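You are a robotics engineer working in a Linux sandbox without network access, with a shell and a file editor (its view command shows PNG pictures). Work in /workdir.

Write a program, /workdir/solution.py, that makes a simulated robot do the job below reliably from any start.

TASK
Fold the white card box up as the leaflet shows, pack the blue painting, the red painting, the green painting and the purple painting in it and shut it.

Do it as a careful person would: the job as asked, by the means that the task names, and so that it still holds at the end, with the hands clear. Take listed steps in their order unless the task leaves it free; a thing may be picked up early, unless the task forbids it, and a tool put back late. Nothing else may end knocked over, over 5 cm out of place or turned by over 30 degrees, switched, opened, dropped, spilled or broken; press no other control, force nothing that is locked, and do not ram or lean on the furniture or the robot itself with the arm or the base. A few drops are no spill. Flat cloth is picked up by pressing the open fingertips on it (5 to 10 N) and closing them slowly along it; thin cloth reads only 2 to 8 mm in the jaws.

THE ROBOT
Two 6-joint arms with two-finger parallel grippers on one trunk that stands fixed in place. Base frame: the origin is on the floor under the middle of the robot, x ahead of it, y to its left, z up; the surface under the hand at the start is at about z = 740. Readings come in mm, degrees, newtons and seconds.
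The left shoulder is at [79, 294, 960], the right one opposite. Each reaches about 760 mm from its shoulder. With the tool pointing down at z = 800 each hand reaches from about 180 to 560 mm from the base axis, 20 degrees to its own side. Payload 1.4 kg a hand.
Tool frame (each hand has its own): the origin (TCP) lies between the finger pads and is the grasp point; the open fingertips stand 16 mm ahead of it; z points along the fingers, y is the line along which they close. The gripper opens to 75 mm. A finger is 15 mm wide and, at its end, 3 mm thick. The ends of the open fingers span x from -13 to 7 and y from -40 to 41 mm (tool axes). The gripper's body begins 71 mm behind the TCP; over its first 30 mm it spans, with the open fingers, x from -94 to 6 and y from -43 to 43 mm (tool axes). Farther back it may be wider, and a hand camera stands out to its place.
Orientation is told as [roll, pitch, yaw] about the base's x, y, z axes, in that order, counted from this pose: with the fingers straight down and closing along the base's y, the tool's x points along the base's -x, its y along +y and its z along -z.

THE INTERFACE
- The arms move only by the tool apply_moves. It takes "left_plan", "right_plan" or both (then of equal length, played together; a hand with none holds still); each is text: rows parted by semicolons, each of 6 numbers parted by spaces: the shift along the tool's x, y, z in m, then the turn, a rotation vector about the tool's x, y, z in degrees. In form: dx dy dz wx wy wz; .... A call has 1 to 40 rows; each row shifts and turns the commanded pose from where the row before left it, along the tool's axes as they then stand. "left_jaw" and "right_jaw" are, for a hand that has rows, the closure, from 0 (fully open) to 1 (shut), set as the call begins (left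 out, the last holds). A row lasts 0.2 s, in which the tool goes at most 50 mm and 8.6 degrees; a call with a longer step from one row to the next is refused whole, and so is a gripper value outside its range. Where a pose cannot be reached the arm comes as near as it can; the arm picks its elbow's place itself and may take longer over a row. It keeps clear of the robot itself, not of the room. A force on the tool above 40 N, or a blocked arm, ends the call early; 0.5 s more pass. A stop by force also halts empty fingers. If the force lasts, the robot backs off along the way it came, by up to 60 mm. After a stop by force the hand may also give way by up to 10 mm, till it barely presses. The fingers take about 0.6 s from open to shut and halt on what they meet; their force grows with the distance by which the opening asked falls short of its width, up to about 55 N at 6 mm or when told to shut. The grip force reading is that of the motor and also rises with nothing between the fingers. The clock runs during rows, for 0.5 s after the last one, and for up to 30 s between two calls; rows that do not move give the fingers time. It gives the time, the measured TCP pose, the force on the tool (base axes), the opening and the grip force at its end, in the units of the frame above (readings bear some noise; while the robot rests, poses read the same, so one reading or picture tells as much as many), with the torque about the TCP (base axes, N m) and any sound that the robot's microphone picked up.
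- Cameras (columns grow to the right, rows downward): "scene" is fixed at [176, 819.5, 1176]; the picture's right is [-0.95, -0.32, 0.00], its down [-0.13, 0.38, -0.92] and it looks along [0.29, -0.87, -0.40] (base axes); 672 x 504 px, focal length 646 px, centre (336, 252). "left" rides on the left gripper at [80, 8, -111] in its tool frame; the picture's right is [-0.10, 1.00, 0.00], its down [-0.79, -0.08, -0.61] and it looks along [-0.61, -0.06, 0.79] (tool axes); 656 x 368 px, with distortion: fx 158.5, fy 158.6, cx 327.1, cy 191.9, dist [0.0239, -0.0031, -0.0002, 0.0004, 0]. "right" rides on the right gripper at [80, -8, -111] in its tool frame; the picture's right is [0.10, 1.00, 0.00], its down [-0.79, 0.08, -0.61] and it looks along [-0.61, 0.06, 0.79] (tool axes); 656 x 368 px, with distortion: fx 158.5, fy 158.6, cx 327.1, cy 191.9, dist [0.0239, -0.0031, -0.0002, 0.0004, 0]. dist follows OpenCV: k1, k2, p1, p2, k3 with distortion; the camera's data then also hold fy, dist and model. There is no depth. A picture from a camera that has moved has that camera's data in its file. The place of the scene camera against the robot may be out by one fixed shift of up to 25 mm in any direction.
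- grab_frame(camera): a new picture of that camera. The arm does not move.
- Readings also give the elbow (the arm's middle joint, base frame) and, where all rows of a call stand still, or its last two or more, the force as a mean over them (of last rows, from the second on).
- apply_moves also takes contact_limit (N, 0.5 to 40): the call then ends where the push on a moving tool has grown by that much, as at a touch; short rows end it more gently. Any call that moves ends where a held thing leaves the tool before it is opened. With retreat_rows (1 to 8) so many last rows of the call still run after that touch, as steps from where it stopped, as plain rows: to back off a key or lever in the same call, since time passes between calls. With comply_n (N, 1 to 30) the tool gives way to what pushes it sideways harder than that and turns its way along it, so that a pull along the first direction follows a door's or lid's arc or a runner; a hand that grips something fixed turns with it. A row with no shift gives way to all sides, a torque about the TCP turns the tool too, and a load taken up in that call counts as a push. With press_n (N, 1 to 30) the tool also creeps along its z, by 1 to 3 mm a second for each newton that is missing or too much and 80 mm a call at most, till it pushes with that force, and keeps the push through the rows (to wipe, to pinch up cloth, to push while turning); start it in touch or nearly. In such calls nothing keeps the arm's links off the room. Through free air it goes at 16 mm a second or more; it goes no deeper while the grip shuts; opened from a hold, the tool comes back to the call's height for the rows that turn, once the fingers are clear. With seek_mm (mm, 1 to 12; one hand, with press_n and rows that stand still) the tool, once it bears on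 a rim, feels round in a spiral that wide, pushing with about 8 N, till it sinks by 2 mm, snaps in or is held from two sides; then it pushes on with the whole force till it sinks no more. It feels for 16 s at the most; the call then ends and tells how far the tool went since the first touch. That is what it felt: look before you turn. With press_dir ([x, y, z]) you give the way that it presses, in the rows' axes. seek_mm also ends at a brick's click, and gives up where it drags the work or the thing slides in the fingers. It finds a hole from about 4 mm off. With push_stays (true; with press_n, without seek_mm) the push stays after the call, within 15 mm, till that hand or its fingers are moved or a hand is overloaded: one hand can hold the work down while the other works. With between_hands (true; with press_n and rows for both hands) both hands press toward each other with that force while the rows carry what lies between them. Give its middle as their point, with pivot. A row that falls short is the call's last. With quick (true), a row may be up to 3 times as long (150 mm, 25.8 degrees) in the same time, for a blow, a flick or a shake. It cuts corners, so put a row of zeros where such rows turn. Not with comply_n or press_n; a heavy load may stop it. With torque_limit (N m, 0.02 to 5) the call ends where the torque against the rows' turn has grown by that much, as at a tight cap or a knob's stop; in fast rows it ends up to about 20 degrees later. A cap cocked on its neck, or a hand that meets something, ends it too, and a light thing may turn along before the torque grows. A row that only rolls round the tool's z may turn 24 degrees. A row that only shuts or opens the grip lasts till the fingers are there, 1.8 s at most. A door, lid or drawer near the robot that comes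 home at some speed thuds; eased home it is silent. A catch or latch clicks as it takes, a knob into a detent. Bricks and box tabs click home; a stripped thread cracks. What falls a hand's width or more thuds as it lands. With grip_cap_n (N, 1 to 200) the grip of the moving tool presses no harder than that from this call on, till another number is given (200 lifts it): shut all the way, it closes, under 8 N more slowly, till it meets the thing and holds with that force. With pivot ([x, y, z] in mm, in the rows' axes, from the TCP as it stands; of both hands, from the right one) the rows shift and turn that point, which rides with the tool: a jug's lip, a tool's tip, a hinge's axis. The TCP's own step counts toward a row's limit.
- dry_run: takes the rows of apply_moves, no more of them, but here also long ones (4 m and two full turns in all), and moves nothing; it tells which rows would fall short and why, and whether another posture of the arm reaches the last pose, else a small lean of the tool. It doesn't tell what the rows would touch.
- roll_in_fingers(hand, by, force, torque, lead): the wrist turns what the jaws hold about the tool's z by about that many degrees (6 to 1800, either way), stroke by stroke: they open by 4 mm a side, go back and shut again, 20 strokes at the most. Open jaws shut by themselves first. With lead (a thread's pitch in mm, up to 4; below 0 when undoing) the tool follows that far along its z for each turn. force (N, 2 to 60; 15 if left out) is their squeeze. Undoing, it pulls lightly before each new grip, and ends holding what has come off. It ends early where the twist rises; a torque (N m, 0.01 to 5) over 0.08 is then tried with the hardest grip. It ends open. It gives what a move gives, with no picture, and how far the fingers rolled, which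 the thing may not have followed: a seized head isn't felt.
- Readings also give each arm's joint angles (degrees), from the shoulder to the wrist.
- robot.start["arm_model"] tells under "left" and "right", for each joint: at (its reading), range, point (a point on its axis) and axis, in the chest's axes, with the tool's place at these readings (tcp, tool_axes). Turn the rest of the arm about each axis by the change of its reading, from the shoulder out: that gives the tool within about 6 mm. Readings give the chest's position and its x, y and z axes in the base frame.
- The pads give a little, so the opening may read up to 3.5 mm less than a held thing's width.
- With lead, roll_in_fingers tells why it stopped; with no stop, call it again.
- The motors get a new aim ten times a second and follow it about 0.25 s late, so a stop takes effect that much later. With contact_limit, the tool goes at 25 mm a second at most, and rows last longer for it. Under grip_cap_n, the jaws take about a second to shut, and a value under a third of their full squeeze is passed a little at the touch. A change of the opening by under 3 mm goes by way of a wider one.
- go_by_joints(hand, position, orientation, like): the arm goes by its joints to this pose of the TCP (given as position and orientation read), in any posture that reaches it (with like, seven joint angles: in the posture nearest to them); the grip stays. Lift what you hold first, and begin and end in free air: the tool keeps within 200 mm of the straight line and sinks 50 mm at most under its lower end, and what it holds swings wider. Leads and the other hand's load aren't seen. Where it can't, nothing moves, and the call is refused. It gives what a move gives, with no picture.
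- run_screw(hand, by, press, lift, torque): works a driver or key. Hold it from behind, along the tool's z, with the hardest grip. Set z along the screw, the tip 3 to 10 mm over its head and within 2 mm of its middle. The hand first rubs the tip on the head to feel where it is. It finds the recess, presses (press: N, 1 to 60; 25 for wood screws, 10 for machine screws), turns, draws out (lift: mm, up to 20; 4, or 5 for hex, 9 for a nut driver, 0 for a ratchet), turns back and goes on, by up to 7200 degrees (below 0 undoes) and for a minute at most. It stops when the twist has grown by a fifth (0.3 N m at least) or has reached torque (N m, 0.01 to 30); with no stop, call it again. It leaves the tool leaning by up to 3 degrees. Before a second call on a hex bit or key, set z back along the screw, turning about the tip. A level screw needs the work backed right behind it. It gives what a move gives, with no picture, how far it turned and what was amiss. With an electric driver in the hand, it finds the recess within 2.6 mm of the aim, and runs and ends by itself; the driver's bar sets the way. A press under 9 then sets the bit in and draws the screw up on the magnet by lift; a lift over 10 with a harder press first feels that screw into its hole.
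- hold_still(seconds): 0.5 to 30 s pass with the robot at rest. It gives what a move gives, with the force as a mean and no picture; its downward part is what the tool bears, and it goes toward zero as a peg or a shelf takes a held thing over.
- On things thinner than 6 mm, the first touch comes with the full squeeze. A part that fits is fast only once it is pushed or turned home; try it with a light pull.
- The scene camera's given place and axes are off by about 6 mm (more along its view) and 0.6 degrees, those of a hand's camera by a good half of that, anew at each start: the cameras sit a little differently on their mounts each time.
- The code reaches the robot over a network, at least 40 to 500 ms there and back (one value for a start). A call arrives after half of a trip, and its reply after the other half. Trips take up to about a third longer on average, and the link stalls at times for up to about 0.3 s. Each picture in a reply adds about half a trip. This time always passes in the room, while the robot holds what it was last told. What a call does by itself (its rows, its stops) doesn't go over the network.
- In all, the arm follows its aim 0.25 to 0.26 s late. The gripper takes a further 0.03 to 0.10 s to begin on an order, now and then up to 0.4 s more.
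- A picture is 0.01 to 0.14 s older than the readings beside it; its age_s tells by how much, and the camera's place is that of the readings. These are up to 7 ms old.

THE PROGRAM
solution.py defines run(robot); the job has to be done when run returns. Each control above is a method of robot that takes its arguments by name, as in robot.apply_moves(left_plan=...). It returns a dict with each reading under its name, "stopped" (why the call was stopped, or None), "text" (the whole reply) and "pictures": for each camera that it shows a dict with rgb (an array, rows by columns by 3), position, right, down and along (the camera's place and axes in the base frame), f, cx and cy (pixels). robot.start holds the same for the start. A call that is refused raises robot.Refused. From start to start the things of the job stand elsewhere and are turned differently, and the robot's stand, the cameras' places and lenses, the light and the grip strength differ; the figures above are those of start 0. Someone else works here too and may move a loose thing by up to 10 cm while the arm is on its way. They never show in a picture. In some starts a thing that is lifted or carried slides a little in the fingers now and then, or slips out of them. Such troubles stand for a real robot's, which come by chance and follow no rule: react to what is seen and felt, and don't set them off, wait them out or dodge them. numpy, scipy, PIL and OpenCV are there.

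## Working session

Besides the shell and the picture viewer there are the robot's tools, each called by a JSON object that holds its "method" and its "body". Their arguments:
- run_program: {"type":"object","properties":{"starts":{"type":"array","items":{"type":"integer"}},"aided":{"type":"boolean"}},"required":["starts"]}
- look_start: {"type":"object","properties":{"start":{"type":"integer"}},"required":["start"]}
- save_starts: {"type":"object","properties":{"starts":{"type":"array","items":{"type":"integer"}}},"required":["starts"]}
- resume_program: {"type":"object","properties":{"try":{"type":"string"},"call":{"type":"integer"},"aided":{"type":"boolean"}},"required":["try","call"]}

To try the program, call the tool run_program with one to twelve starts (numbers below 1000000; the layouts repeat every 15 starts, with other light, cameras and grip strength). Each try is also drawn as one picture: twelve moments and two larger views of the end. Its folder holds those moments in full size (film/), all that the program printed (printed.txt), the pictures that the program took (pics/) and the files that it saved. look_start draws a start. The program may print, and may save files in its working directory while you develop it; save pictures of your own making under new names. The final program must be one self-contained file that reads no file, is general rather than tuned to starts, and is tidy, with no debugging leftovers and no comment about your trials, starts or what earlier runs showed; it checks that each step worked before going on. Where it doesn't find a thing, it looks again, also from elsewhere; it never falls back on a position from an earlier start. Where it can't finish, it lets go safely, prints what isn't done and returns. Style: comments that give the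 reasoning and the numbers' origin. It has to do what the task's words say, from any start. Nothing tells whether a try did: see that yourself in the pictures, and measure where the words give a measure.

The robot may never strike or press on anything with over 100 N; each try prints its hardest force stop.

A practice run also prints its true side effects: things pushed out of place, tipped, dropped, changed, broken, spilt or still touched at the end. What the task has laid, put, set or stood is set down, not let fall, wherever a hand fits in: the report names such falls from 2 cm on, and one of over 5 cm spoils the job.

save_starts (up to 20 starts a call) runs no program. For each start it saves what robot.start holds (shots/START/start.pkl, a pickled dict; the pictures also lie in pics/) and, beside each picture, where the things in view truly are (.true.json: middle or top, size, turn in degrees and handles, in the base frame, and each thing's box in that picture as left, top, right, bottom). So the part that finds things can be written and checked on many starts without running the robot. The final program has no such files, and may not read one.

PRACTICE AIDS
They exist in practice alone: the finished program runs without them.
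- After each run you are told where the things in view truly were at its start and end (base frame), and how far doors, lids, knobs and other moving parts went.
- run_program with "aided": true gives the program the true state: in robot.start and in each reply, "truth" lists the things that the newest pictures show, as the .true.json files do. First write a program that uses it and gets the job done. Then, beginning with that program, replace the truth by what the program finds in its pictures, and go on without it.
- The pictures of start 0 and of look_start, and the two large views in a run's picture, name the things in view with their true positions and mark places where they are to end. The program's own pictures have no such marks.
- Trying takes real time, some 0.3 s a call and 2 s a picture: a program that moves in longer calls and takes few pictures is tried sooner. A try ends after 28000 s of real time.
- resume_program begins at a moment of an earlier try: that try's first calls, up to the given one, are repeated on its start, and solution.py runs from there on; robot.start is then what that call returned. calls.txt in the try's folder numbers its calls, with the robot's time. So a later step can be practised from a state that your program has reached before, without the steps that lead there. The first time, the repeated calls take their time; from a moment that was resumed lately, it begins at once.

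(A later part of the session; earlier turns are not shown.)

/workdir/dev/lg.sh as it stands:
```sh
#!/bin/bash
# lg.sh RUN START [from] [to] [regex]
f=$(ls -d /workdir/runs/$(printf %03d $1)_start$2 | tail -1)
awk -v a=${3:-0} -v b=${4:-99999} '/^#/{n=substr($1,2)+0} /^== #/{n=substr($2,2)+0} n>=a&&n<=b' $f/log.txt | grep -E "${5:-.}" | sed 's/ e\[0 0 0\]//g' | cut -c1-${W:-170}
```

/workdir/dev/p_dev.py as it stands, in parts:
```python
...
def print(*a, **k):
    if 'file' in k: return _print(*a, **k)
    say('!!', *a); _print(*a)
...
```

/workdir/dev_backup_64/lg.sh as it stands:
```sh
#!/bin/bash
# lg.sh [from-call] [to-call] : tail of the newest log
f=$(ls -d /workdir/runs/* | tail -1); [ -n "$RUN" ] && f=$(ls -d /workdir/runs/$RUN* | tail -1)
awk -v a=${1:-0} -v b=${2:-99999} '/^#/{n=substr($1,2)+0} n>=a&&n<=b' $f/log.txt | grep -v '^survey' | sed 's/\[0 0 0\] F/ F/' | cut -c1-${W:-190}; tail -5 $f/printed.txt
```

```bash
cd /workdir/dev; cat p_see.py | sed -n 1,409p
```

```text
# ---------------------------------------------------------------- the box

CARD = 3.0


def _panels():
    """name: (parent, point on the crease, axis that folds it up, outline, which outline edges are cut)."""
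    def both(half, cuts):
        return half + [(-x, y) for x, y in half[::-1]], cuts
    table = {
        'floor': (None, None, None, *both([(91.5, -69), (91.5, 69)], '0000')),
        'front': ('floor', (0, -69), -X, *both([(93.2, -112.2), (93.2, -75), (91.5, -69)], '100010')),
        'top': ('front', (0, -112.2), -X, *both([(89, -118.7), (89, -112.2)], '0000')),
        'inner': ('top', (0, -118.7), -X, *both([(32, -160.3), (35, -163.2), (66.5, -163.2), (69, -160.3), (86, -160.3), (89, -118.7)], '010110110101')),
        'back': ('floor', (0, 69), X, *both([(91.5, 69), (91.5, 112.3)], '1010')),
        'lid': ('back', (0, 112.3), X, *both([(87, 112.3), (87, 240)], '0000')),
        'flap': ('lid', (0, 240), X, *both([(82.5, 240), (70.6, 275.7)], '1110')),
    }
    right = {
        'side': ('floor', (91.5, 0), -Y, [(91.5, -65.7), (134.6, -65.7), (134.6, 65.7), (91.5, 65.7)], '0100'),
        'ear': ('side', (0, -65.7), -X, [(94.8, -122), (122.7, -122), (132.7, -101.7), (132.7, -65.7), (94.8, -65.7)], '11101'),
        'heel': ('side', (0, 65.7), X, [(94.8, 65.7), (132.7, 65.7), (132.7, 96.4), (122.7, 116.6), (94.8, 116.6)], '01111'),
        'wing': ('lid', (87, 0), -Y, [(87, 118.5), (94, 119.5), (98.5, 122.2), (110.4, 135.2), (122.2, 157), (122.2, 220.6), (87, 234.4)], '0011110'),
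    }
    for name, (parent, point, axis, outline, cuts) in right.items():
        table[name + 'R'] = (parent + 'R' * (parent == 'side'), point, axis, outline, cuts)
        table[name + 'L'] = (parent + 'L' * (parent == 'side'), (-point[0], point[1]), axis * [1, -1, 1],
                             [(-x, y) for x, y in outline[::-1]], cuts[-2::-1] + cuts[-1])
    return table


PANELS = _panels()
NAMES = list(PANELS)
CREASES = NAMES[1:]
SLOTS = [[(s * 50.3 - 18.3, -64.9), (s * 50.3 - 18.3, -60.3), (s * 50.3 + 18.3, -60.3), (s * 50.3 + 18.3, -64.9)] for s in (1, -1)]


def _edge_samples(step=5.0):
    """Points along the cut edges and the creases: panel, flat place, direction, and whether the edge is cut."""
    rows = []
    loops = [(k, PANELS[n][3], PANELS[n][4]) for k, n in enumerate(NAMES)] + [(0, slot, '1111') for slot in SLOTS]
    for k, outline, cuts in loops:
        _, point, axis = PANELS[NAMES[k]][:3]
        for a, b, cut in zip(np.array(outline, float), np.roll(outline, -1, 0), cuts):
            length = np.linalg.norm(b - a)
            if cut == '1' or (k and np.allclose((np.array([a, b]) - point) @ axis[1::-1], 0)):
                n = max(1, int((length - 4) / step))
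                d = (b - a) / length
                rows += [(k, *(a + b) / 2 + d * step * (i - (n - 1) / 2), *d, cut == '1') for i in range(n)]
    rows = np.array(rows)
    return rows[:, 0].astype(int), rows[:, 1:3], rows[:, 3:5], rows[:, 5] > 0


def _borders():
    """Each panel's convex hull as eight half planes (x, y, offset), negative inside."""
    out = np.tile([0.0, 0.0, -1.0], (len(NAMES), 8, 1))
    for k, name in enumerate(NAMES):
        planes = ConvexHull(PANELS[name][3]).equations
        out[k, :len(planes)] = planes
    return out


def _rim(name):
    """A panel's outline in pieces so short that the lens leaves them straight."""
    outline = np.array(PANELS[name][3], float)
    P = np.vstack([np.linspace(a, b, 1 + int(np.linalg.norm(b - a) / 20), endpoint=False) for a, b in zip(outline, np.roll(outline, -1, 0))])
    return np.c_[P, np.full(len(P), CARD / 2)]


def lineage(name):
    return [name] + (lineage(PANELS[name][0]) if PANELS[name][0] else [])


EDGE_PANEL, EDGE_POINT, EDGE_ALONG, EDGE_CUT = _edge_samples()
BORDERS, RIMS = _borders(), [_rim(name) for name in NAMES]
PARENT = np.array([NAMES.index(PANELS[name][0] or name) for name in NAMES])
MOVES = np.array([[crease in lineage(name) for crease in NAMES] for name in NAMES])


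def frames(angles):
    """For each panel the move that takes its flat coordinates to its folded place in the floor's frame."""
    out = {'floor': np.eye(4)}
    for name in CREASES:
        parent, point, axis = PANELS[name][:3]
        out[name] = out[parent] @ about(axis, angles.get(name, 0.0), [*point, CARD / 2])
    return out


def placed(B, angles):
    return B @ np.array(list(frames(angles).values()))


def yaw_of(B):
    return np.degrees(np.arctan2(B[1, 0], B[0, 0]))


def flat_pose(x, y, yaw):
    return tf(rot(Z, yaw), [x, y, TABLE])


def slid(B, step):
    """The pose moved over the bench by (x, y, yaw)."""
    return tf(rot(Z, step[2]) @ B[:3, :3], B[:3, 3] + [step[0], step[1], 0])


# ---------------------------------------------------------------- pictures

BENCH = np.array([1.0, 0.84, 0.61])


class View:
    """One picture, with its lens and the best known pose of its camera.

    `tint` is the bench's colour in this camera; `hands` are the grippers' poses and openings, which tell their black from shadow.
    """

    def __init__(self, picture, tint=None, pose=None, hands=None):
        axes = np.array([picture['right'], picture['down'], picture['along']], float).T
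        self.pose = tf(Ro.from_matrix(axes).as_matrix(), picture['position']) if pose is None else pose
        self.f = np.array([picture['f'], picture.get('fy', picture['f'])], float)
        self.centre = np.array([picture['cx'], picture['cy']], float)
        self.dist = np.array(picture.get('dist', np.zeros(5)), float)
        rgb = np.asarray(picture['rgb'], np.float32)
        self.level = float(np.percentile(rgb[..., 2], 97))
        black = (rgb.max(2) < max(45, 0.36 * self.level)).astype(np.uint8)
        if hands:
            near = np.zeros_like(black)
            for T, gap in hands:
                for part in hand_parts(gap):
                    P = ap(T, part)
                    P = P[ap(inv(self.pose), P)[:, 2] > 15]
                    if len(P):
                        cv2.fillConvexPoly(near, cv2.convexHull(self.project(P).astype(np.int32)), 1)
            black &= cv2.dilate(near, np.ones((13, 13), np.uint8))
        self.black = cv2.dilate(cv2.morphologyEx(black, cv2.MORPH_OPEN, np.ones((3, 3) if hands else (9, 9), np.uint8)), np.ones((5, 5), np.uint8))
        if tint is None:
            P = level_grid((470, 0), (210, 400), 10, TABLE)
            colours = self.sample(rgb, self.project(P), 0)[self.shows(P)]
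            tint = np.median(colours / (colours[:, :1] + 1), 0)
        self.tint = tint
        self.rgb = rgb * (BENCH / tint).astype(np.float32)
        self.blue = cv2.GaussianBlur(rgb[..., 2], (0, 0), 0.6)
        soft = cv2.GaussianBlur(self.rgb, (0, 0), 0.8) + 3
        self.pale = np.minimum(soft[..., 2] / soft[..., 0], 1.0)
        card = np.clip((self.pale - 0.76) / 0.1, -1, 1) * (self.black == 0) * (soft.min(2) > 0.4 * soft.max(2))
        card = cv2.resize(card.astype(np.float32), None, fx=1 / 3, fy=1 / 3, interpolation=cv2.INTER_AREA)
        P = self.on_level(3 * np.indices(card.shape)[::-1].reshape(2, -1).T + 1, TABLE).reshape(*card.shape, 3)
        self.card = np.where((np.abs(P[..., 0] - 470) < 280) & (np.abs(P[..., 1]) < 480), card, np.minimum(card, 0))

    def project(self, P, pose=None):
        Pc = ap(inv(self.pose if pose is None else pose), P)
        z = np.maximum(Pc[..., 2], np.hypot(Pc[..., 0], Pc[..., 1]) / 4 + 1e-6)
        x, y = Pc[..., 0] / z, Pc[..., 1] / z
        k1, k2, p1, p2, k3 = self.dist
        r = np.minimum(x * x + y * y, 7.0)
        g = 1 + r * (k1 + r * (k2 + r * k3))
        return np.stack([x * g + 2 * p1 * x * y + p2 * (r + 2 * x * x), y * g + p1 * (r + 2 * y * y) + 2 * p2 * x * y], -1) * self.f + self.centre

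    def rays(self, uv):
        K = np.array([[self.f[0], 0, self.centre[0]], [0, self.f[1], self.centre[1]], [0, 0, 1]])
        xy = cv2.undistortPoints(np.asarray(uv, float).reshape(-1, 1, 2), K, self.dist).reshape(-1, 2)
        return np.c_[xy, np.ones(len(xy))]

    def on_level(self, uv, height):
        """Where these pixels' rays meet a level plane; far away if they don't."""
        d = self.rays(uv) @ self.pose[:3, :3].T
        return self.pose[:3, 3] + d * (self.pose[2, 3] - height) / np.maximum(-d[:, 2:], 1e-3)

    def sample(self, image, uv, outside=np.nan):
        uv = uv.astype(np.float32)
        return cv2.remap(image, uv[..., 0], uv[..., 1], cv2.INTER_LINEAR, borderMode=cv2.BORDER_CONSTANT, borderValue=(outside,) * 3)

    def shows(self, P):
        return self.sample(self.black, self.project(P), 1) == 0


def level_grid(middle, half, scale, height):
    """Points on a level plane: rows run along the base's x, columns along its y."""
    u, v = (np.arange(-h, h + 1e-6, scale) for h in half)
    return np.stack(np.broadcast_arrays(middle[0] + u[:, None], middle[1] + v[None], height), -1)


def visible_edges(view, pose, F, panels):
    """The samples of these panels that a camera at `pose` should see as an edge: panel, point, pixel, outward normal in the picture, and kind.

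    A face that looks up or into the box is white, and ends where the light falls (kind 0). A face that looks at the bench is
    as brown as the bench: there the outline counts, which is a rise of light beyond a dark cut edge (1) or else a step either way (2).
    A crease counts where it is an outline, with both its panels on one side of the line of sight.
    """
    index = np.flatnonzero(panels[EDGE_PANEL])
    k, cut, eye = EDGE_PANEL[index], EDGE_CUT[index], pose[:3, 3]
    G, flat_out = F[k], EDGE_ALONG[index, ::-1] * [1, -1]
    P = np.einsum('kij,kj->ki', G[:, :3, :2], EDGE_POINT[index]) + G[:, :3, 2] * CARD / 2 + G[:, :3, 3]
    along, out, parent_out = (np.einsum('kij,kj->ki', M[:, :3, :2], d) for M, d in ((G, EDGE_ALONG[index]), (G, flat_out), (F[PARENT[k]], flat_out)))
    sight = eye - P
    across = np.cross(along, sight)
    across /= np.linalg.norm(across, axis=1)[:, None] + 1e-9
    a, b = (across * out).sum(1), (across * parent_out).sum(1)
    across *= np.sign(a)[:, None]
    side = np.sign((sight * G[:, :3, 2]).sum(1))
    face, strip = G[:, :3, 2] * side[:, None], (sight * out).sum(1) > 0
    kind = np.where(cut & (face[:, 2] > -0.35 * side), 0, np.where(cut & strip, 1, 2))
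    P = P + CARD / 2 * np.where(cut[:, None], face * np.where(kind == 1, -1, 1)[:, None], across)
    keep = np.where(cut, np.abs(a) > 0.08, a * b < 0) & view.shows(ap(view.pose @ inv(pose), P)[None])[0]
    k, cut, P, along, across, kind = (values[keep] for values in (k, cut, P, along, across, kind))
    Q, e = ((points[None] - F[:, None, :3, 3]) @ F[:, :3, :3] - CARD / 2 * Z for points in (P, eye[None]))
    t = Q[..., 2] / (Q[..., 2] - e[..., 2] + 1e-9)
    hit = Q[..., :2] + t[..., None] * (e - Q)[..., :2]
    covered = (t > 0) & (t < 1) & ((hit @ BORDERS[..., :2].transpose(0, 2, 1) + BORDERS[:, None, :, 2]).max(2) < 1.0)
    covered[k, np.arange(len(k))] = False
    covered[PARENT[k], np.arange(len(k))] &= cut
    free = ~covered.any(0)
    uv, ahead, aside = view.project(np.array([P, P + 0.1 * along, P + 0.1 * across])[:, free], pose)
    normal = (ahead - uv)[:, ::-1] * [1, -1]
    normal *= (np.sign(((aside - uv) * normal).sum(1)) / (np.linalg.norm(normal, axis=1) + 1e-12))[:, None]
    return k[free], P[free], uv, normal, kind[free]


def edge_steps(view, uv, normal, kind, reach):
    """How much the picture looks like an edge of that kind, at half-pixel offsets out to `reach` across each sample."""
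    s = np.arange(-reach - 1, reach + 1.01, 0.5)
    points = uv[:, None] + s[None, :, None] * normal[:, None]
    blue, pale = (sum(view.sample(image, points + d * normal[:, None, ::-1] * [1, -1]) for d in (-2, 0, 2)) / 3 for image in (view.blue, view.pale))
    blue[view.sample(view.black, points, 1) > 0] = np.nan
    fall = (blue[:, :-4] - blue[:, 4:]) / (np.maximum(blue[:, :-4], blue[:, 4:]) + 0.25 * view.level)
    fade = 0.4 * np.maximum(pale[:, :-4] - pale[:, 4:], 0)
    white = np.clip((pale[:, :-4] - 0.66) / 0.12, 0, 1) * (np.maximum(fall, -0.6 * fall * (pale[:, 4:] > 0.78)) + fade)
    return s[2:-2], np.nan_to_num(np.choose(kind[:, None], [white, -fall, np.abs(fall) + fade]))


def cover(view, F):
    """How much more card than bench is seen where the box shows white faces, in patches of 5 x 5 pixels."""
    mask, eye = np.zeros(view.card.shape, np.uint8), view.pose[:3, 3]
    rims = [ap(T, rim) for T, rim in zip(F, RIMS)]
    outlines = np.split(np.round((view.project(np.vstack(rims)) - 1) / 3 * 8).astype(np.int32), np.cumsum([len(rim) for rim in RIMS])[:-1])
    side = np.sign(((eye - F[:, :3, 3]) * F[:, :3, 2]).sum(1))
    for k in np.argsort([(rim[:, 2].max() > TABLE + 12) * 1000 - np.linalg.norm(rim.mean(0) - eye) for rim in rims]):
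        cv2.fillPoly(mask, [outlines[k]], int(side[k] * (F[k, 2, 2] + 0.35) > 0), shift=3)
    return float(view.card[mask > 0].sum()) * 9 / 25


def agreement(views, cameras, F, panels, reach):
    """Edge samples of these panels that the pictures bear out, less those that they don't, plus a share of the covered card."""
    total = 0.0
    for view, pose in zip(views, cameras):
        uv, normal, kind = visible_edges(view, pose, F, panels)[2:]
        total += 0.3 * cover(view, F)
        if len(uv):
            total += (np.clip(edge_steps(view, uv, normal, kind, reach)[1].max(1) / 0.16, 0, 1) - 0.55).sum()
    return total


def nudge(C, x):
    """The pose turned about its own origin by x[:3] degrees and shifted by x[3:6] mm."""
    return tf(cv2.Rodrigues(np.radians(x[:3]))[0] @ C[:3, :3], C[:3, 3] + x[3:6])


class Fit:
    """The box's place, its creases and the cameras' poses, drawn to the edges in some pictures by robust least squares.

    `box` (mm, degrees), `creases` (name: degrees) and `camera` (degrees, mm) give how far each may be off; panels of `skip` are left out.
    Afterwards hits and samples count each panel's edge samples that were found and looked for, and spread tells how well each crease is known.
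    """

    def __init__(self, views, B, angles, creases, box=(8, 3), camera=(0.25, 0.8), skip=(), reaches=(10, 6, 3, 2, 2)):
        prior = np.r_[box[0], box[0], box[1], [creases.get(name, 0) for name in CREASES], np.tile(np.repeat(camera, 3), len(views))]
        prior, n = np.diag(1 / (prior ** 2 + 1e-6)), 3 + len(CREASES)
        panels, x, H = ~MOVES[:, [NAMES.index(name) for name in skip]].any(1), np.zeros(len(prior)), prior
        for reach in (*reaches, None):
            self.B, self.angles = slid(B, x), {name: angles.get(name, 0.0) + d for name, d in zip(CREASES, x[3:])}
            self.cameras = [nudge(view.pose, d) for view, d in zip(views, x[n:].reshape(-1, 6))]
            k, miss, J = (np.concatenate(part) for part in zip(*(self.measure(views, i, panels, reach or 2) for i in range(len(views)))))
            found, step = np.isfinite(miss), np.zeros(len(x))
            for _ in range(6 if reach else 0):
                w = 1 / (1 + ((miss + J @ step)[found] / (reach / 4)) ** 2) ** 2 / 0.9 ** 2
                H = J[found].T @ (J[found] * w[:, None]) + prior
                step = -np.linalg.solve(H, J[found].T @ (w * miss[found]) + prior @ x)
            x = x + step
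        self.hits, self.samples = (dict(zip(NAMES, np.bincount(some, minlength=len(NAMES)))) for some in (k[np.abs(miss) < 1.0], k))
        spread = np.sqrt(np.diag(np.linalg.inv(H)))
        self.spread, self.doubt = dict(zip(CREASES, spread[3:])), max(spread[0], spread[1], 2 * spread[2])
        self.found = sum(self.hits.values())
        self.missed, self.share = len(k) - self.found, self.found / (len(k) + 1e-9)

    def shows(self, name, expected):
        """Whether the edges that hang on this crease were found, and tell its angle. Fewer will do if they bear out what was expected."""
        hits, samples = (sum(counts[panel] for panel in NAMES if name in lineage(panel)) for counts in (self.hits, self.samples))
        return hits >= 4 and hits > (0.35 if abs(self.angles[name] - expected) < 4.5 else 0.55) * samples and self.spread[name] < 2.7

    def measure(self, views, i, panels, reach):
        """For each edge sample in one picture: its panel, how many pixels the model lies beyond the edge, and how that changes with each unknown."""
        view, pose, F = views[i], self.cameras[i], placed(self.B, self.angles)
        k, P, uv, normal, kind = visible_edges(view, pose, F, panels)
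        J = np.zeros((len(k), 3 + len(CREASES) + 6 * len(views)))
        if not len(k):
            return k, np.zeros(0), J
        s, step = edge_steps(view, uv, normal, kind, reach)
        rows = np.arange(len(k))
        j = np.clip((np.minimum(step, 0.35) * (1 - 0.5 * (s / reach) ** 2) + 0.2 * step).argmax(1), 1, len(s) - 2)
        j = np.clip(j + np.sign(step[rows, j + 1] - step[rows, j - 1]).astype(int) * (np.maximum(step[rows, j + 1], step[rows, j - 1]) > step[rows, j]), 1, len(s) - 2)
        a, b, c = step[rows, j - 1], step[rows, j], step[rows, j + 1]
        miss = np.where(b > 0.07, -s[j] - 0.25 * np.clip((a - c) / (a - 2 * b + c - 1e-9), -2, 2), np.nan)
        g = ((view.project(P + 0.01 * np.eye(3)[:, None], pose) - uv) * normal).sum(2).T / 0.01

        def turning(point):
            return np.radians(np.cross(P - point, g))
        J[:, :2], J[:, 2] = g[:, :2], turning(self.B[:3, 3])[:, 2]
        for m, name in enumerate(CREASES, 1):
            J[:, 2 + m] = MOVES[k, m] * (turning(ap(F[m], [*PANELS[name][1], CARD / 2])) @ F[m, :3, :3] @ PANELS[name][2])
        J[:, 3 + len(CREASES) + 6 * i:][:, :6] = -np.c_[turning(pose[:3, 3]), g]
        return k, miss, J


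STRIDES = [np.array(d) for d in sorted(itertools.product((0, 1, -1), repeat=3), key=np.count_nonzero) if np.count_nonzero(d) < 3]


def climb(score, x, sizes, turn):
    """Hill climbing over (x, y, yaw) in ever shorter strides; `turn` degrees count as one millimetre."""
    for size in sizes:
        for _ in range(6):
            x, last = max((x + size * d * [1, 1, turn] for d in STRIDES), key=score), x
            if np.allclose(x, last):
                break
    return x


def search_box(views, B, angles):
    """Places near B at which the box's outline covers most card. A loose thing may have been moved by 10 cm."""
    F = placed(np.eye(4), angles)

    def score(x):
        return sum(cover(view, slid(B, x) @ F) for view in views)
    grid = itertools.product(range(-120, 121, 40), range(-120, 121, 40), range(-36, 37, 18))
    return [slid(B, climb(score, x, (16, 8, 4, 2), 0.45)) for x in sorted(grid, key=score)[-4:]]


def scan(views, fit, angles, names):
    """The angles with the named creases set as the pictures bear out best; the expected ones win a near tie."""
    panels, step = MOVES[:, [NAMES.index(name) for name in names]].any(1), 3 * len(names)
    options = [{**angles, **dict(zip(names, values))} for values in itertools.product(*(np.arange(*SPANS.get(name, (0, 125)), step) for name in names))]
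    return max([angles] + options, key=lambda option: agreement(views, fit.cameras, placed(fit.B, option), panels, 1 + step / 6) + 3 * (option is angles))


# No crease rests beyond 125 degrees; only the ears can also be bent the wrong way.
SPANS = {name: (-30, 125) for name in ('earR', 'earL', 'heelR', 'heelL', 'inner')}


def track(views, B, angles, unsure=(), fixed=()):
    """The fit of the box near B. Each group in `unsure` names creases that may stand at any angle; `fixed` ones can't have moved."""
    creases = {name: 0.6 if name in fixed else 3 for name in CREASES}

    def settle(place):
        return Fit(views, place, angles, {name: spread / 3 for name, spread in creases.items()}, skip=[group[0] for group in unsure], reaches=(10, 8, 6, 4, 2, 2))

    def merit(fit):
        return fit.found - 0.8 * fit.missed + 0.3 * sum(cover(view, placed(fit.B, angles)) for view in views)
    fit = settle(B)
    if fit.share < 0.8 or fit.doubt > 2:
        fit = max([fit] + [settle(place) for place in search_box(views, B, angles)], key=merit)
        fit = max([fit] + [settle(slid(fit.B, 12 * d)) for d in STRIDES[1:] if not d[2]], key=merit)
    for group in unsure:
        angles = scan(views, fit, angles, group)
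    return Fit(views, fit.B, angles, {**creases, **{name: 6 for group in unsure for name in group}}, reaches=(5, 3, 2, 2))


def fingertips(view, mount):
    """The pixel of each open finger's point, found as the apex of its dark outline against the card."""
    tips = []
    for guess in view.project(TIP_MARKS, mount):
        u, v = np.meshgrid(np.arange(-13, 13, 0.125), np.arange(-13, 16, 0.125))
        patch = view.sample(view.blue, np.stack([u, v], -1) + guess)
        dark, light = np.percentile(patch, [4, 70])
        if light - dark < 0.3 * view.level:
            return None
        count, labels, stats, _ = cv2.connectedComponentsWithStats((patch < dark + 0.45 * (light - dark)).astype(np.uint8))
        rows, cols = np.nonzero(labels == 1 + stats[1:, cv2.CC_STAT_AREA].argmax())
        top = rows < rows.min() + 12
        if rows.min() == 0 or np.ptp(cols[top]) > 48:
            return None
        tips.append(guess + [u[0, 0] + cols[top].mean() / 8, v[0, 0] + rows.min() / 8])
    return np.array(tips)


TIP_MARKS = np.array([[6.0, -39.2, -2.1], [6.0, 39.2, -2.1]])


def match_blank(view, middle, span, yaws, scale):
    """The flat blank's best place near `middle`, by its white against the bench."""
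    reach = 320
    P = level_grid(middle, (span + reach,) * 2, scale, TABLE + CARD)
    rgb, seen = view.sample(view.rgb, view.project(P), 0), view.shows(P)
    white = np.clip((rgb[..., 2] / (rgb[..., 0] + 1) - 0.77) / 0.08, -1, 1)
    white[(rgb.min(2) < 0.7 * rgb.max(2)) | (rgb[..., 2] < 0.4 * view.level)] = -1
    white = (white * seen).astype(np.float32)
    best = (-np.inf, None)
    for yaw in yaws:
        R = rot(Z, yaw)[:2, :2]
        shape = np.zeros((int(2 * reach / scale) + 1,) * 2, np.uint8)
        for panel in PANELS.values():
            cv2.fillPoly(shape, [np.round((np.array(panel[3]) @ R.T + reach)[:, ::-1] / scale * 16).astype(np.int32)], 1, shift=4)
        band = np.ones((int(48 / scale) + 1,) * 2, np.uint8)
        template = 2.0 * shape - cv2.dilate(shape, band) - 0.6 * cv2.erode(shape, band)
        scores = cv2.matchTemplate(white, template.astype(np.float32), cv2.TM_CCORR) / np.abs(template).sum()
        _, score, _, (col, row) = cv2.minMaxLoc(scores)
        if score > best[0]:
            best = (score, flat_pose(middle[0] - span + row * scale, middle[1] - span + col * scale, yaw))
    return best[1]
```

```bash
cd /workdir/dev; for s in 3 5 7 8 10 11 12 14 4; do echo "--- $s"; n=$(grep '== .*roll_front' ../runs/070_start$s/log.txt | tail -1 | sed 's/== #\([0-9]*\).*/\1/'); python3 - <<EOF
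import re
T={}
for l in open('../runs/070_start$s/log.txt'):
    m=re.match(r'#(\d+)',l)
    if not m or 'LOOK' in l: continue
    n=int(m.group(1)); T.update({k:int(v) for k,v in re.findall(r'(\w+)=(-?\d+)',l)})
    if $n+2<=n<=$n+17 and 'roll' in l and (n>=$n+5 or n==$n+2): print(n, re.sub(r' \w+=.*| box.*','',l.split('roll_front')[1].strip()), '| %d %d %d s%d,%d e%d,%d'%tuple(T[k] for k in 'front top inner sideL sideR earL earR'.split())) if n<=$n+11 or $s in (7,) else None
    if 'click' in l: print('click',n)
EOF
done
```

```text
--- 3
316 r[-9 -169 32] e[-1 0 1] F[0 0 0] w39 | 14 44 1 s82,83 e88,86
319 r[-6 -66 58] e[2 7 1] F[-1 -3 1] w39 | 80 63 3 s82,83 e88,88
320 r[-5 -55 50] e[2 5 -2] F[1 -1 2] w39 | 88 67 6 s83,83 e97,96
321 r[-6 -51 44] e[2 3 0] F[-2 -4 5] w39 | 91 69 13 s85,85 e101,100
322 r[-6 -51 37] e[2 2 2] F[-1 -2 6] w39 | 91 84 14 s89,89 e100,100
323 r[-6 -53 31] e[2 2 6] F[-1 -3 8] w32 | 91 99 21 s92,92 e94,94
324 r[-6 -61 31] e[3 1 9] F[1 -3 10] w14 | 89 94 64 s90,90 e90,90
325 r[-5 -55 5] e[2 3 0] F[-1 -2 3] w29 | 89 96 55 s90,90 e90,90
--- 5
373 r[-8 -169 32] e[0 -1 -1] F[-1 1 1] w40 | 15 46 1 s79,82 e85,86
376 r[-10 -66 54] e[-2 6 -2] F[1 -2 1] w39 | 80 65 4 s79,82 e92,88
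377 r[-10 -55 48] e[-2 6 -4] F[-1 -2 2] w40 | 90 65 5 s80,83 e107,102
378 r[-10 -52 44] e[-2 2 0] F[-2 -3 6] w40 | 92 67 10 s82,84 e110,104
379 r[-10 -52 37] e[-2 1 2] F[0 -2 8] w40 | 92 80 15 s89,88 e110,104
380 r[-10 -52 37] e[-2 2 12] F[0 -4 15] w32 | 92 86 17 s92,91 e108,104
381 r[-10 -62 39] e[-1 0 17] F[1 -3 16] w10 | 89 90 69 s89,89 e90,90
382 r[-10 -55 2] e[-3 2 -3] F[0 -1 2] w29 | 88 87 64 s89,89 e90,90
--- 7
329 r[-9 -169 29] e[-1 0 -2] F[-2 0 2] w39 | 14 45 1 s79,83 e87,86
332 r[-8 -66 55] e[0 7 -1] F[-2 -2 2] w39 | 79 66 4 s79,83 e90,88
333 r[-7 -55 49] e[1 5 -4] F[0 -2 3] w39 | 86 70 5 s81,83 e102,93
334 r[-8 -50 44] e[1 4 -1] F[0 -2 6] w40 | 91 70 9 s83,85 e109,100
335 r[-8 -50 34] e[0 3 -1] F[-1 -1 8] w40 | 91 85 13 s91,89 e109,100
336 r[-8 -51 37] e[0 4 12] F[-2 -4 13] w33 | 91 87 17 s92,90 e106,99
337 r[-7 -60 36] e[2 1 15] F[2 -2 15] w11 | 91 84 76 s89,89 e91,90
338 r[-9 -55 2] e[-2 3 -4] F[0 0 3] w29 | 88 83 68 s89,89 e89,90
339 r[-9 -63 2] e[0 1 -3] F[3 1 -1] w9 | 90 70 110 s89,89 e89,90
340 r[-9 -65 7] e[-1 1 -7] F[1 2 -6] w9 | 90 69 111 s89,89 e89,90
341 r[-8 -64 2] e[0 2 -2] F[1 1 18] w9 | 90 70 110 s89,89 e89,90
342 r[-9 -65 6] e[-1 1 -7] F[0 2 -8] w9 | 90 70 110 s89,89 e89,90
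343 r[-8 -64 2] e[0 1 -2] F[1 1 19] w9 | 90 70 110 s89,89 e89,90
344 r[-9 -66 7] e[-1 0 -7] F[0 1 -6] w9 | 90 70 110 s89,89 e89,90
--- 8
322 r[-8 -168 32] e[0 0 1] F[-2 -1 1] w40 | 14 44 1 s79,83 e86,86
325 r[-7 -64 56] e[1 8 0] F[0 -3 2] w40 | 81 63 3 s79,83 e91,88
326 r[-6 -56 50] e[2 5 -2] F[0 -2 3] w40 | 86 66 6 s80,83 e100,93
327 r[-7 -49 43] e[1 4 -1] F[-1 -2 4] w40 | 91 70 11 s84,85 e108,100
328 r[-7 -49 36] e[1 4 1] F[-1 -2 6] w40 | 91 83 11 s89,89 e108,100
329 r[-7 -51 37] e[1 3 12] F[-1 -6 12] w32 | 91 90 14 s92,90 e103,98
330 r[-7 -61 37] e[2 1 15] F[1 -3 13] w11 | 90 98 58 s92,90 e90,90
331 r[-7 -54 2] e[0 4 -4] F[1 -4 6] w30 | 88 90 60 s89,89 e90,90
--- 10
309 r[-8 -169 32] e[0 0 0] F[0 0 0] w40 | 14 44 1 s82,78 e86,86
312 r[-7 -65 56] e[1 8 0] F[-1 -2 1] w40 | 80 63 3 s82,78 e87,90
313 r[-6 -55 50] e[2 6 -2] F[-1 -2 3] w40 | 88 65 5 s82,80 e98,102
314 r[-7 -49 44] e[1 4 -1] F[0 -3 6] w40 | 92 68 12 s84,83 e103,108
315 r[-7 -49 35] e[1 4 1] F[-2 -3 8] w40 | 92 82 15 s89,90 e103,108
316 r[-7 -50 37] e[1 4 12] F[-2 -6 13] w32 | 92 89 17 s91,92 e100,103
317 r[-6 -60 36] e[2 1 14] F[1 -2 13] w11 | 89 96 61 s90,90 e90,90
318 r[-6 -53 1] e[1 4 -4] F[0 -2 6] w29 | 88 93 58 s90,90 e90,90
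--- 11
347 r[-9 -169 30] e[-1 0 -2] F[1 0 1] w40 | 14 46 1 s79,80 e85,87
350 r[-9 -67 54] e[-1 5 -2] F[-2 -1 0] w40 | 78 68 4 s79,80 e90,88
351 r[-9 -56 48] e[-1 5 -4] F[-1 -2 4] w40 | 88 68 5 s80,82 e105,102
352 r[-9 -52 43] e[-1 2 -1] F[-3 -2 5] w40 | 92 70 9 s83,84 e111,107
353 r[-9 -52 36] e[-1 1 1] F[0 -2 8] w40 | 92 84 12 s90,90 e111,108
354 r[-9 -52 38] e[-1 2 13] F[-1 -5 14] w32 | 92 87 14 s92,92 e109,108
355 r[-9 -62 38] e[0 0 17] F[1 -2 14] w10 | 91 78 86 s88,88 e91,91
356 r[-9 -55 2] e[-2 3 -3] F[2 -2 6] w30 | 87 73 76 s87,87 e89,89
--- 12
341 r[-6 -171 30] e[3 -2 -1] F[0 1 0] w40 | 14 44 1 s81,81 e85,86
344 r[-6 -65 54] e[2 8 -2] F[-2 -3 2] w39 | 81 64 4 s81,81 e90,89
345 r[-5 -54 49] e[2 6 -4] F[1 -3 2] w40 | 89 65 5 s81,82 e102,101
346 r[-6 -50 44] e[2 3 0] F[-1 -2 6] w40 | 92 67 11 s84,84 e106,104
347 r[-6 -50 41] e[2 2 6] F[-1 -3 10] w40 | 92 67 21 s85,84 e106,104
348 r[-6 -51 41] e[2 4 16] F[-1 -4 15] w31 | 92 77 22 s89,89 e104,104
349 r[-5 -60 39] e[3 2 18] F[1 -2 16] w10 | 91 99 48 s91,91 e90,91
350 r[-8 -53 5] e[-1 4 0] F[1 -1 5] w29 | 91 98 53 s90,90 e90,90
--- 14
331 r[-10 -169 32] e[-2 -1 1] F[0 0 1] w40 | 14 45 1 s83,79 e86,88
334 r[-7 -65 56] e[1 8 0] F[0 -2 2] w39 | 79 65 3 s82,79 e88,89
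335 r[-7 -55 50] e[1 5 -2] F[0 -2 3] w39 | 87 66 6 s82,81 e95,100
336 r[-8 -50 44] e[0 4 -1] F[-2 -3 5] w40 | 91 70 11 s85,84 e100,107
337 r[-8 -50 36] e[0 3 1] F[-1 -2 7] w40 | 91 84 13 s89,90 e100,106
338 r[-9 -51 36] e[-1 3 11] F[-1 -5 13] w31 | 91 92 15 s91,92 e96,100
339 r[-8 -59 36] e[1 2 14] F[1 -1 15] w12 | 91 98 57 s91,92 e91,91
340 r[-8 -54 7] e[-1 4 1] F[0 -1 5] w29 | 89 98 55 s91,90 e90,90
--- 4
397 l[-5 51 5] e[-5 1 -1] F[1 -1 22] w0 | 52 48 4 s78,83 e86,86
398 r[-9 -132 59] e[-1 0 -2] F[0 0 0] w40 | 52 48 4 s78,83 e86,86
399 r[-8 -113 52] e[-1 8 0] F[0 0 0] w40 | 52 48 4 s78,83 e86,86
400 r[-9 -86 57] e[-1 10 0] F[0 -2 1] w40 | 74 52 4 s78,83 e86,86
401 r[-8 -64 53] e[-1 8 -3] F[-1 -2 1] w40 | 87 58 4 s78,83 e99,93
402 r[-8 -56 48] e[0 5 -4] F[0 -3 2] w40 | 91 63 7 s81,84 e106,99
403 r[-9 -54 43] e[0 0 -2] F[-3 -4 5] w39 | 91 68 15 s84,84 e108,100
```

```bash
cd /workdir/dev; n=$(grep -m1 '== .*fold:sideR' ../runs/070_start0/log.txt | sed 's/== #\([0-9]*\).*/\1/'); W=150 ./lg.sh 70 0 $n $((n+76)) | grep -v PAINT | sed 's/fold:side//'
```

```text
#125 LOOK 426 0.97 d0.8 0.1s move 1.3 err [-6.4 6.1] 0.1
== #125 t197 cpu16 R
 hold left [-48 0 6] axis [5. 0. -9.] x [7. -7. 3.] walls 50 hardest 28 room 38
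#126 R r[132 0 56] e[1 0 -2] F[0 0 1] w30 l[-49 1 67] e[0 1 0] F[0 0 0] w0 
#128 LOOK 410 0.97 d0.8 0.1s move 1.3 err [-6. 5.] 0.1
#129 R l[-48 0 10] e[0 1 1] F[0 0 0] w0 
#130 R l[-47 0 4] e[1 1 -2] F[-1 2 22] w0 
#131 R r[131 0 12] e[1 0 -1] F[0 0 0] w30 
#132 R r[132 -1 10] e[2 0 1] F[2 1 6] w30 
#133 R r[117 3 10] e[-2 3 1] F[6 -1 1] w30 sideR=9
#134 R r[112 2 26] e[-5 3 7] F[8 -1 -3] w31 sideR=33
#135 R r[105 0 20] e[8 1 -1] F[8 -1 1] w31 sideR=37
#136 R r[91 0 24] e[-1 1 4] F[9 -1 1] w31 sideR=57
#137 R r[90 1 35] e[-5 3 -1] F[2 0 -5] w30 sideR=55 box(399 4 746 y-119 t3)
#138 R r[86 1 35] e[1 0 -3] F[5 0 -2] w31 sideR=64
#139 R r[85 1 33] e[9 1 -6] F[6 -2 -4] w31 sideR=68
#140 R r[81 0 35] e[4 1 -4] F[5 0 -6] w31 sideR=82
#141 R r[76 0 36] e[6 1 -4] F[7 -1 -3] w31 sideR=93
#142 R r[66 0 36] e[0 1 -2] F[5 -1 -1] w31 sideR=113 box(399 5 741 y-120 t0)
#143 R r[49 0 37] e[-6 1 4] F[5 0 2] w30 sideR=134
#144 R r[46 1 35] e[-3 1 8] F[3 -1 6] w30 sideR=138 earR=-7 heelR=-7
#145 R r[45 1 34] e[-4 2 8] F[2 -1 9] w30 sideR=141 earR=-13 heelR=-13
#146 R r[43 1 34] e[-5 2 7] F[1 -1 10] w30 sideR=142 earR=-17 heelR=-17
#147 R r[102 -1 74] e[0 0 -1] F[-1 0 -1] w30 sideR=80 earR=-4 heelR=-4
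#148 R l[-49 0 24] e[0 1 -1] F[-1 3 -2] w0 
#149 R l[-49 -3 73] e[0 -2 -3] F[-1 2 -2] w0 
#151 LOOK 399 0.94 d0.8 0.2s move 2.6 err [-6.3 6.1] 0.9 sideR=78(80)
== #151 t236 cpu17 L
 hold right [48 0 4] axis [-2. 2. -10.] x [-3. -9. -1.] walls 9 hardest 27 room 30
#152 L l[-128 1 60] e[3 1 2] F[1 -2 0] w30 r[48 3 65] e[-1 2 0] F[0 1 0] w0 
#154 LOOK 344 0.90 d0.8 0.1s move 1.5 err [-5.1 6.4] 1.0
#155 L r[48 -1 7] e[-1 0 0] F[1 -1 1] w0 
#156 L r[50 -2 4] e[2 -1 0] F[2 0 25] w0 
#157 L l[-128 0 15] e[3 1 2] F[0 1 0] w30 
#158 L l[-128 -1 8] e[3 0 -1] F[0 1 4] w30 
#159 L l[-117 -1 9] e[2 0 0] F[-5 1 1] w30 
#160 L l[-112 0 24] e[5 0 5] F[-7 2 -1] w30 sideL=29
#161 L l[-109 0 21] e[-10 1 -1] F[-9 2 0] w31 sideL=28
#162 L l[-102 0 21] e[-6 1 0] F[-10 1 1] w31 sideL=38
#163 L l[-86 0 22] e[3 0 2] F[-9 2 0] w31 sideL=57
#164 L l[-88 -2 25] e[5 -1 -11] F[-2 1 -6] w30 
#165 L l[-84 -2 25] e[2 -1 -14] F[-4 2 -5] w30 sideL=66
#166 L l[-81 -2 29] e[-5 -1 -10] F[-6 2 -6] w31 sideL=71 box(399 5 744 y-120 t1)
#167 L l[-78 -1 36] e[-7 -1 -3] F[-6 2 -6] w31 sideL=79 box(399 5 746 y-120 t3)
#168 L l[-67 1 42] e[0 2 4] F[-5 4 -1] w30 sideL=104 box(398 4 741 y-120 t0)
#169 L l[-31 -4 39] e[25 -3 4] F[0 1 1] w30 sideL=57
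#170 L l[-98 -4 70] e[0 -3 -5] F[0 0 0] w30 
#171 L r[51 -1 21] e[1 0 -2] F[0 0 -1] w0 
#172 L r[51 -2 73] e[2 -1 -2] F[1 0 0] w0 
#174 LOOK 319 0.87 d0.8 0.2s move 1.7 err [-6.7 6.6] 1.0 sideL=56(57)
== #174 t271 cpu19 L
 hold right [48 0 4] axis [-2. 2. -10.] x [-3. -9. -1.] walls 9 hardest 27 room 30
#175 L l[-111 -1 73] e[0 -1 0] F[0 1 1] w30 r[48 0 64] F[0 0 0] w0 
#177 LOOK 318 0.86 d0.8 0.1s move 0.5 err [-6.4 6.2] 1.0
#178 L r[49 0 8] e[1 0 1] F[0 0 0] w0 
#179 L r[52 -2 4] e[4 -2 0] F[1 0 22] w0 
#180 L l[-112 0 32] e[0 1 0] F[0 2 1] w30 
#181 L l[-78 -2 38] e[9 -1 1] F[-4 3 -2] w30 sideL=91
#182 L l[-67 -2 37] e[0 -1 -2] F[-4 2 1] w30 sideL=110
#183 L l[-57 -1 31] e[-2 -1 -3] F[-4 0 2] w30 sideL=128
#184 L l[-54 -1 28] e[-4 0 2] F[-5 2 4] w30 earL=-3 sideL=136 front=0 heelL=-3
#185 L l[-53 -1 27] e[-3 -1 1] F[-5 2 6] w30 earL=-6 sideL=138 heelL=-6
#186 L l[-53 -1 27] e[-3 -1 0] F[-5 0 5] w30 earL=-8 heelL=-8
#187 L l[-100 -3 71] e[1 -2 -4] F[1 0 -1] w30 earL=-1 sideL=76 heelL=-1
#188 L r[51 0 20] e[2 1 -4] F[-1 0 -2] w0 
#189 L r[50 0 72] e[2 0 -2] F[0 0 -2] w0 
#191 LOOK 344 0.91 d0.8 0.2s move 0.4 err [-6.3 6.4] 0.9 sideL=76(76)
== DONE raise_sides #191
== #191 t297 cpu20 carry:450,50,-122
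#192 carry:450,50 r[94 1 69] e[0 1 0] F[0 -1 2] w36 l[-274 -267 182] e[-1 2 2] F[0 1 1] w30 
#194 LOOK 351 0.82 d1.0 0.1s move 0.4 err [-5.9 6.5] 0.9
#195 carry:450,50 r[94 1 18] e[0 1 -1] F[0 0 1] w36 
#196 carry:450,50 r[95 -1 17] e[1 -1 -3] F[-1 0 -1] w15 
#197 carry:450,50 r[46 17 22] e[15 -10 -4] F[4 -2 0] w2 sideR=88 back=1 box(442 33 744 y-123 t1)
#198 carry:450,50 r[105 -10 22] e[22 -13 -4] F[5 -2 0] w3 sideR=91 box(442 36 745 y-124 t2)
#199 carry:450,50 r[105 -10 21] e[30 -16 -4] F[5 -3 0] w3 sideR=92 back=3
#200 carry:450,50 r[104 -10 22] e[35 -22 -3] F[8 -6 2] w3 sideR=94 back=4 box(443 38 746 y-124 t4)
#201 carry:450,50 r[68 14 19] e[9 -8 -2] F[3 -1 1] w30 sideR=91 back=0 box(448 52 741 y-127 t0)
```

```bash
cd /workdir/dev; W=170 ./lg.sh 70 2 250 300 | grep -v PAINT | sed 's/carry:[-0-9,]*//' | head -70
```

```text
#250 tuck:heelR r[46 66 27] e[-1 0 -1] F[2 -1 0] w30 sideR=82 heelR=91
#251 tuck:heelR r[65 67 73] e[1 1 -2] F[-2 1 -1] w30 
#252 tuck:heelR l[-56 -138 23] e[2 1 -1] F[0 1 -1] w0 
#253 tuck:heelR l[-56 -136 75] e[1 3 1] F[0 -1 -1] w0 
#255 LOOK 430 0.86 d0.8 0.2s move 1.1 err [-10.5 2.6] 0.1 heelR=89(91)
== #255 t455 cpu32 
#256  l[-93 0 67] e[0 0 -3] F[1 -3 0] w36 r[448 111 181] e[1 2 1] F[0 1 0] w30 
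#258 LOOK 300 0.76 d1.1 1.3s move 2.4 err [-8.9 2.6] -0.3
#259  l[-95 -2 20] e[-2 0 0] F[0 1 1] w36 
#260  l[-94 -5 14] e[-2 -3 -5] F[0 -2 0] w2 sideL=85 box(438 58 742 y-121 t0)
#261  l[52 -22 19] e[13 -14 -6] F[2 -1 0] w3 back=3 box(431 -60 746 y-65 t3)
#262  l[-102 -18 22] e[-12 -24 -4] F[-2 -5 0] w3 box(433 -59 748 y-64 t4)
#263  l[-103 -17 24] e[-15 -32 -2] F[-3 -6 1] w4 sideL=86 box(433 -57 750 y-64 t5)
#264  l[-105 -16 24] e[-20 -38 -1] F[-4 -7 2] w4 sideL=87
#265  l[-78 36 20] e[-4 -2 -1] F[0 0 0] w30 sideL=82 back=0 box(432 -58 742 y-64 t0)
#266  l[-77 38 64] e[0 0 -5] F[-3 -1 -1] w30 sideL=79 box(433 -62 742 y-63 t0)
#268 LOOK 305 0.88 d1.0 1.4s move 23.0 err [-8.8 1.8] 0.1
== #268 t480 cpu35 
#269  l[-95 1 61] e[0 -1 -9] F[1 -1 1] w36 r[225 -267 180] e[2 -1 0] F[1 1 1] w30 
#271 LOOK 283 0.81 d1.1 0.1s move 1.3 err [-8.5 0.9] -0.1
#272  l[-92 1 22] e[2 1 2] F[1 0 0] w36 
#273  l[-93 -1 20] e[1 -1 1] F[-2 1 2] w2 sideL=86 box(431 -63 741 y-63 t0)
#274  l[-95 3 25] e[-4 -14 0] F[-2 -3 0] w2 back=1 box(434 -61 746 y-63 t2)
#275  l[-100 -14 25] e[-8 -22 0] F[-1 -6 0] w3 
#276  l[-102 -13 26] e[-13 -28 1] F[-3 -6 2] w3 back=3 box(433 -59 748 y-63 t5)
#277  l[-101 -12 27] e[-16 -35 2] F[-3 -5 2] w3 sideL=88 box(434 -59 750 y-63 t5)
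#278  l[-79 34 21] e[-1 -1 1] F[1 -1 1] w30 sideL=82 back=0 box(433 -61 742 y-63 t0)
#279  l[-82 34 65] e[0 0 -5] F[1 1 -1] w30 sideL=79
#281 LOOK 306 0.86 d1.0 1.4s move 21.9 err [-8.5 1.6] -0.2
== #281 t500 cpu37 
#282  l[-96 1 64] e[-2 -1 -6] F[1 0 1] w37 r[221 -273 180] e[2 -4 0] F[0 0 1] w30 
#284 LOOK 280 0.81 d1.1 0.1s move 1.4 err [-9.2 0.8] -0.3
#285  l[-92 0 23] e[2 0 4] F[0 0 1] w37 
#286  l[-92 -1 21] e[2 -1 2] F[-1 -1 1] w2 sideL=86 box(433 -65 741 y-63 t0)
#287  l[-95 4 27] e[-4 -15 2] F[1 -1 1] w2 back=2 box(434 -62 746 y-63 t2)
#288  l[-102 -14 27] e[-9 -22 2] F[-1 -2 1] w3 sideL=86 box(434 -58 747 y-62 t3)
#289  l[-103 -13 26] e[-14 -29 1] F[-3 -5 0] w3 sideL=88 back=3
#290  l[-103 -12 28] e[-19 -34 3] F[-6 -8 2] w3 sideL=89 box(434 -57 749 y-62 t5)
#291  l[-78 34 22] e[-2 -1 2] F[0 0 0] w30 sideL=83 back=0 box(434 -60 742 y-62 t0)
#292  l[-80 35 67] e[-1 1 -3] F[0 0 -2] w30 sideL=79 box(435 -62 742 y-61 t0)
#294 LOOK 304 0.87 d1.0 1.1s move 19.0 err [-8.6 1.9] -0.3
== #294 t519 cpu39 
HALT
END t519 cpu39 {'sideR': 82, 'earR': 85, 'earL': -1, 'sideL': 79, 'front': 0, 'heelR': 91, 'top': 0, 'inner': 0, 'heelL': -1, 'back': 0, 'lid': 0, 'wingL': 1, 'wingR': 1,
```

```bash
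cd /workdir/dev; python3 - <<'EOF'
import json,glob,numpy as np
for s in range(15):
    T={}
    for f in glob.glob('/workdir/shots/%d/pics/*.true.json'%s)+glob.glob('/workdir/shots/%d/pics/*.true.json'%(s+15)):
        d=json.load(open(f)); d=d if isinstance(d,list) else d.get('things',d)
        for t in d: T[t['name']]=t
    b=T['white card box']
    print(s,b.get('centre'),b.get('yaw'),[(k,t.get('centre'),t.get('size'),t.get('yaw'),t.get('tilt')) for k,t in T.items() if 'leaflet' in k or 'stand' in k or 'easel' in k])
EOF
cat mock.py | head -80
```

```text
0 [398.0, 3.0, 741.0] -119.0 []
1 [468.0, 44.0, 741.0] -95.0 []
2 [390.0, -61.0, 741.0] -87.0 []
3 [447.0, 105.0, 741.0] -101.0 []
4 [458.0, 53.0, 741.0] -105.0 []
5 [501.0, 82.0, 741.0] 108.0 []
6 [467.0, -80.0, 741.0] -57.0 []
7 [393.0, 11.0, 741.0] -110.0 []
8 [465.0, 70.0, 741.0] -79.0 []
9 [470.0, -21.0, 741.0] -124.0 []
10 [409.0, -18.0, 741.0] -79.0 []
11 [419.0, 59.0, 741.0] -93.0 []
12 [409.0, -47.0, 741.0] -87.0 []
13 [405.0, -11.0, 741.0] -105.0 []
14 [401.0, 11.0, 741.0] -97.0 []
# offline: runs solution.py against a robot that lands exactly on its aim, with perfect eyes; prints the least clearances
import os,sys,pickle,glob,json,time,numpy as np
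st=int(sys.argv[1]); os.makedirs('/tmp/mock%d'%st,exist_ok=True); os.chdir('/tmp/mock%d'%st)
G={'__name__':'sol'}; exec(compile(open('/workdir/solution.py').read(),'solution.py','exec'),G); globals().update({k:v for k,v in G.items() if k not in ('__name__',)})
T={t['name']:t for f in glob.glob('/workdir/shots/%d/pics/*.true.json'%st) for t in json.load(open(f))['things']}
off=[float(v) for v in sys.argv[3:6]] or [0,0,0]
tp=lambda n: slid(flat_pose(*T[n]['centre'][:2],T[n]['yaw']),off if n[0]=='w' else [0,0,0])
class M:
    Refused=RuntimeError
    start=pickle.load(open('/workdir/shots/%d/start.pkl'%st,'rb')); w={'left':75,'right':75}; t=0
    def rep(s):
        rig=DEV['job'].rig; r={'time_s':s.t,'text':'time_s click','stopped':None,'pictures':s.start['pictures']}
        for h in HANDS:
            P=forward(h,rig[h].aim)[0]
            r[h+'_position']=P[:3,3]-TIP*P[:3,2]; r[h+'_orientation']=Ro.from_matrix(P[:3,:3]@DOWN).as_euler('xyz',degrees=True)
            r[h+'_wrist_force']=-rig[h].push[:3]; r[h+'_torque']=[0,0,0]; r[h+'_gripper_width']=max(s.w[h],46*DEV['tag'].startswith('shift'),10*DEV['tag'].startswith('roll'))
        return r
    def apply_moves(s,**k):
        s.t+=0.5+0.2*max(len(k.get(h+'_plan','').split(';')) for h in HANDS)
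        for h in s.w:
            if h+'_jaw' in k: s.w[h]=75*(1-k[h+'_jaw'])
        return s.rep()
    def grab_frame(s,camera): return s.rep()
    def go_by_joints(s,**k): return s.rep()
DEV['mock']=True
def look(job): job.unsure=[]; return True
Bench.look=look
def fake_survey(rig,B):
    for hand, postures in (('left', SURVEY), ('right', SURVEY), ('left', SURVEY[:1])):
        s, middle = SIGN[hand], ap(B, [0, 10, 0]); R = rot(Z, np.degrees(np.arctan2(*(middle - arm_base(hand))[1::-1])))
        rig.fly({other(hand): PARK[other(hand)]})
        for ahead, aside, height, turn, pitch, roll in postures: rig.fly({hand: rig.reachable(hand, tf(R, middle) @ tool([ahead, s * aside, height], s * turn, pitch, s * roll), PARK[other(hand)])})
def cal(job):
    DEV['tag']='cal'; job.B=tp('white card box'); fake_survey(job.rig,job.B); job.paintings={c:tp(c+' painting') for c in HUES}
Job.calibrate=cal
def sight(job,hand,colour,P,within): job.paintings[colour]=P; return P
Folder.sight=sight
if len(sys.argv)>2 and sys.argv[2]!='-': DEV['until']=sys.argv[2]
t=time.time(); G['run'](M())
bad=[(k,v) for k,v in DEV.get('min',{}).items() if os.environ.get('ALL') or v[0]<12 or v[1]<12 or v[2]<10 or v[3]<2 or v[4]<0]
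print=_print
print('start',st,'sim %.0f cpu %.0f'%(DEV['t'],time.time()-t),'; '.join('%s h%.0f t%.0f tr%.0f j%.0f r%.0f'%(k,*v) for k,v in bad))
```

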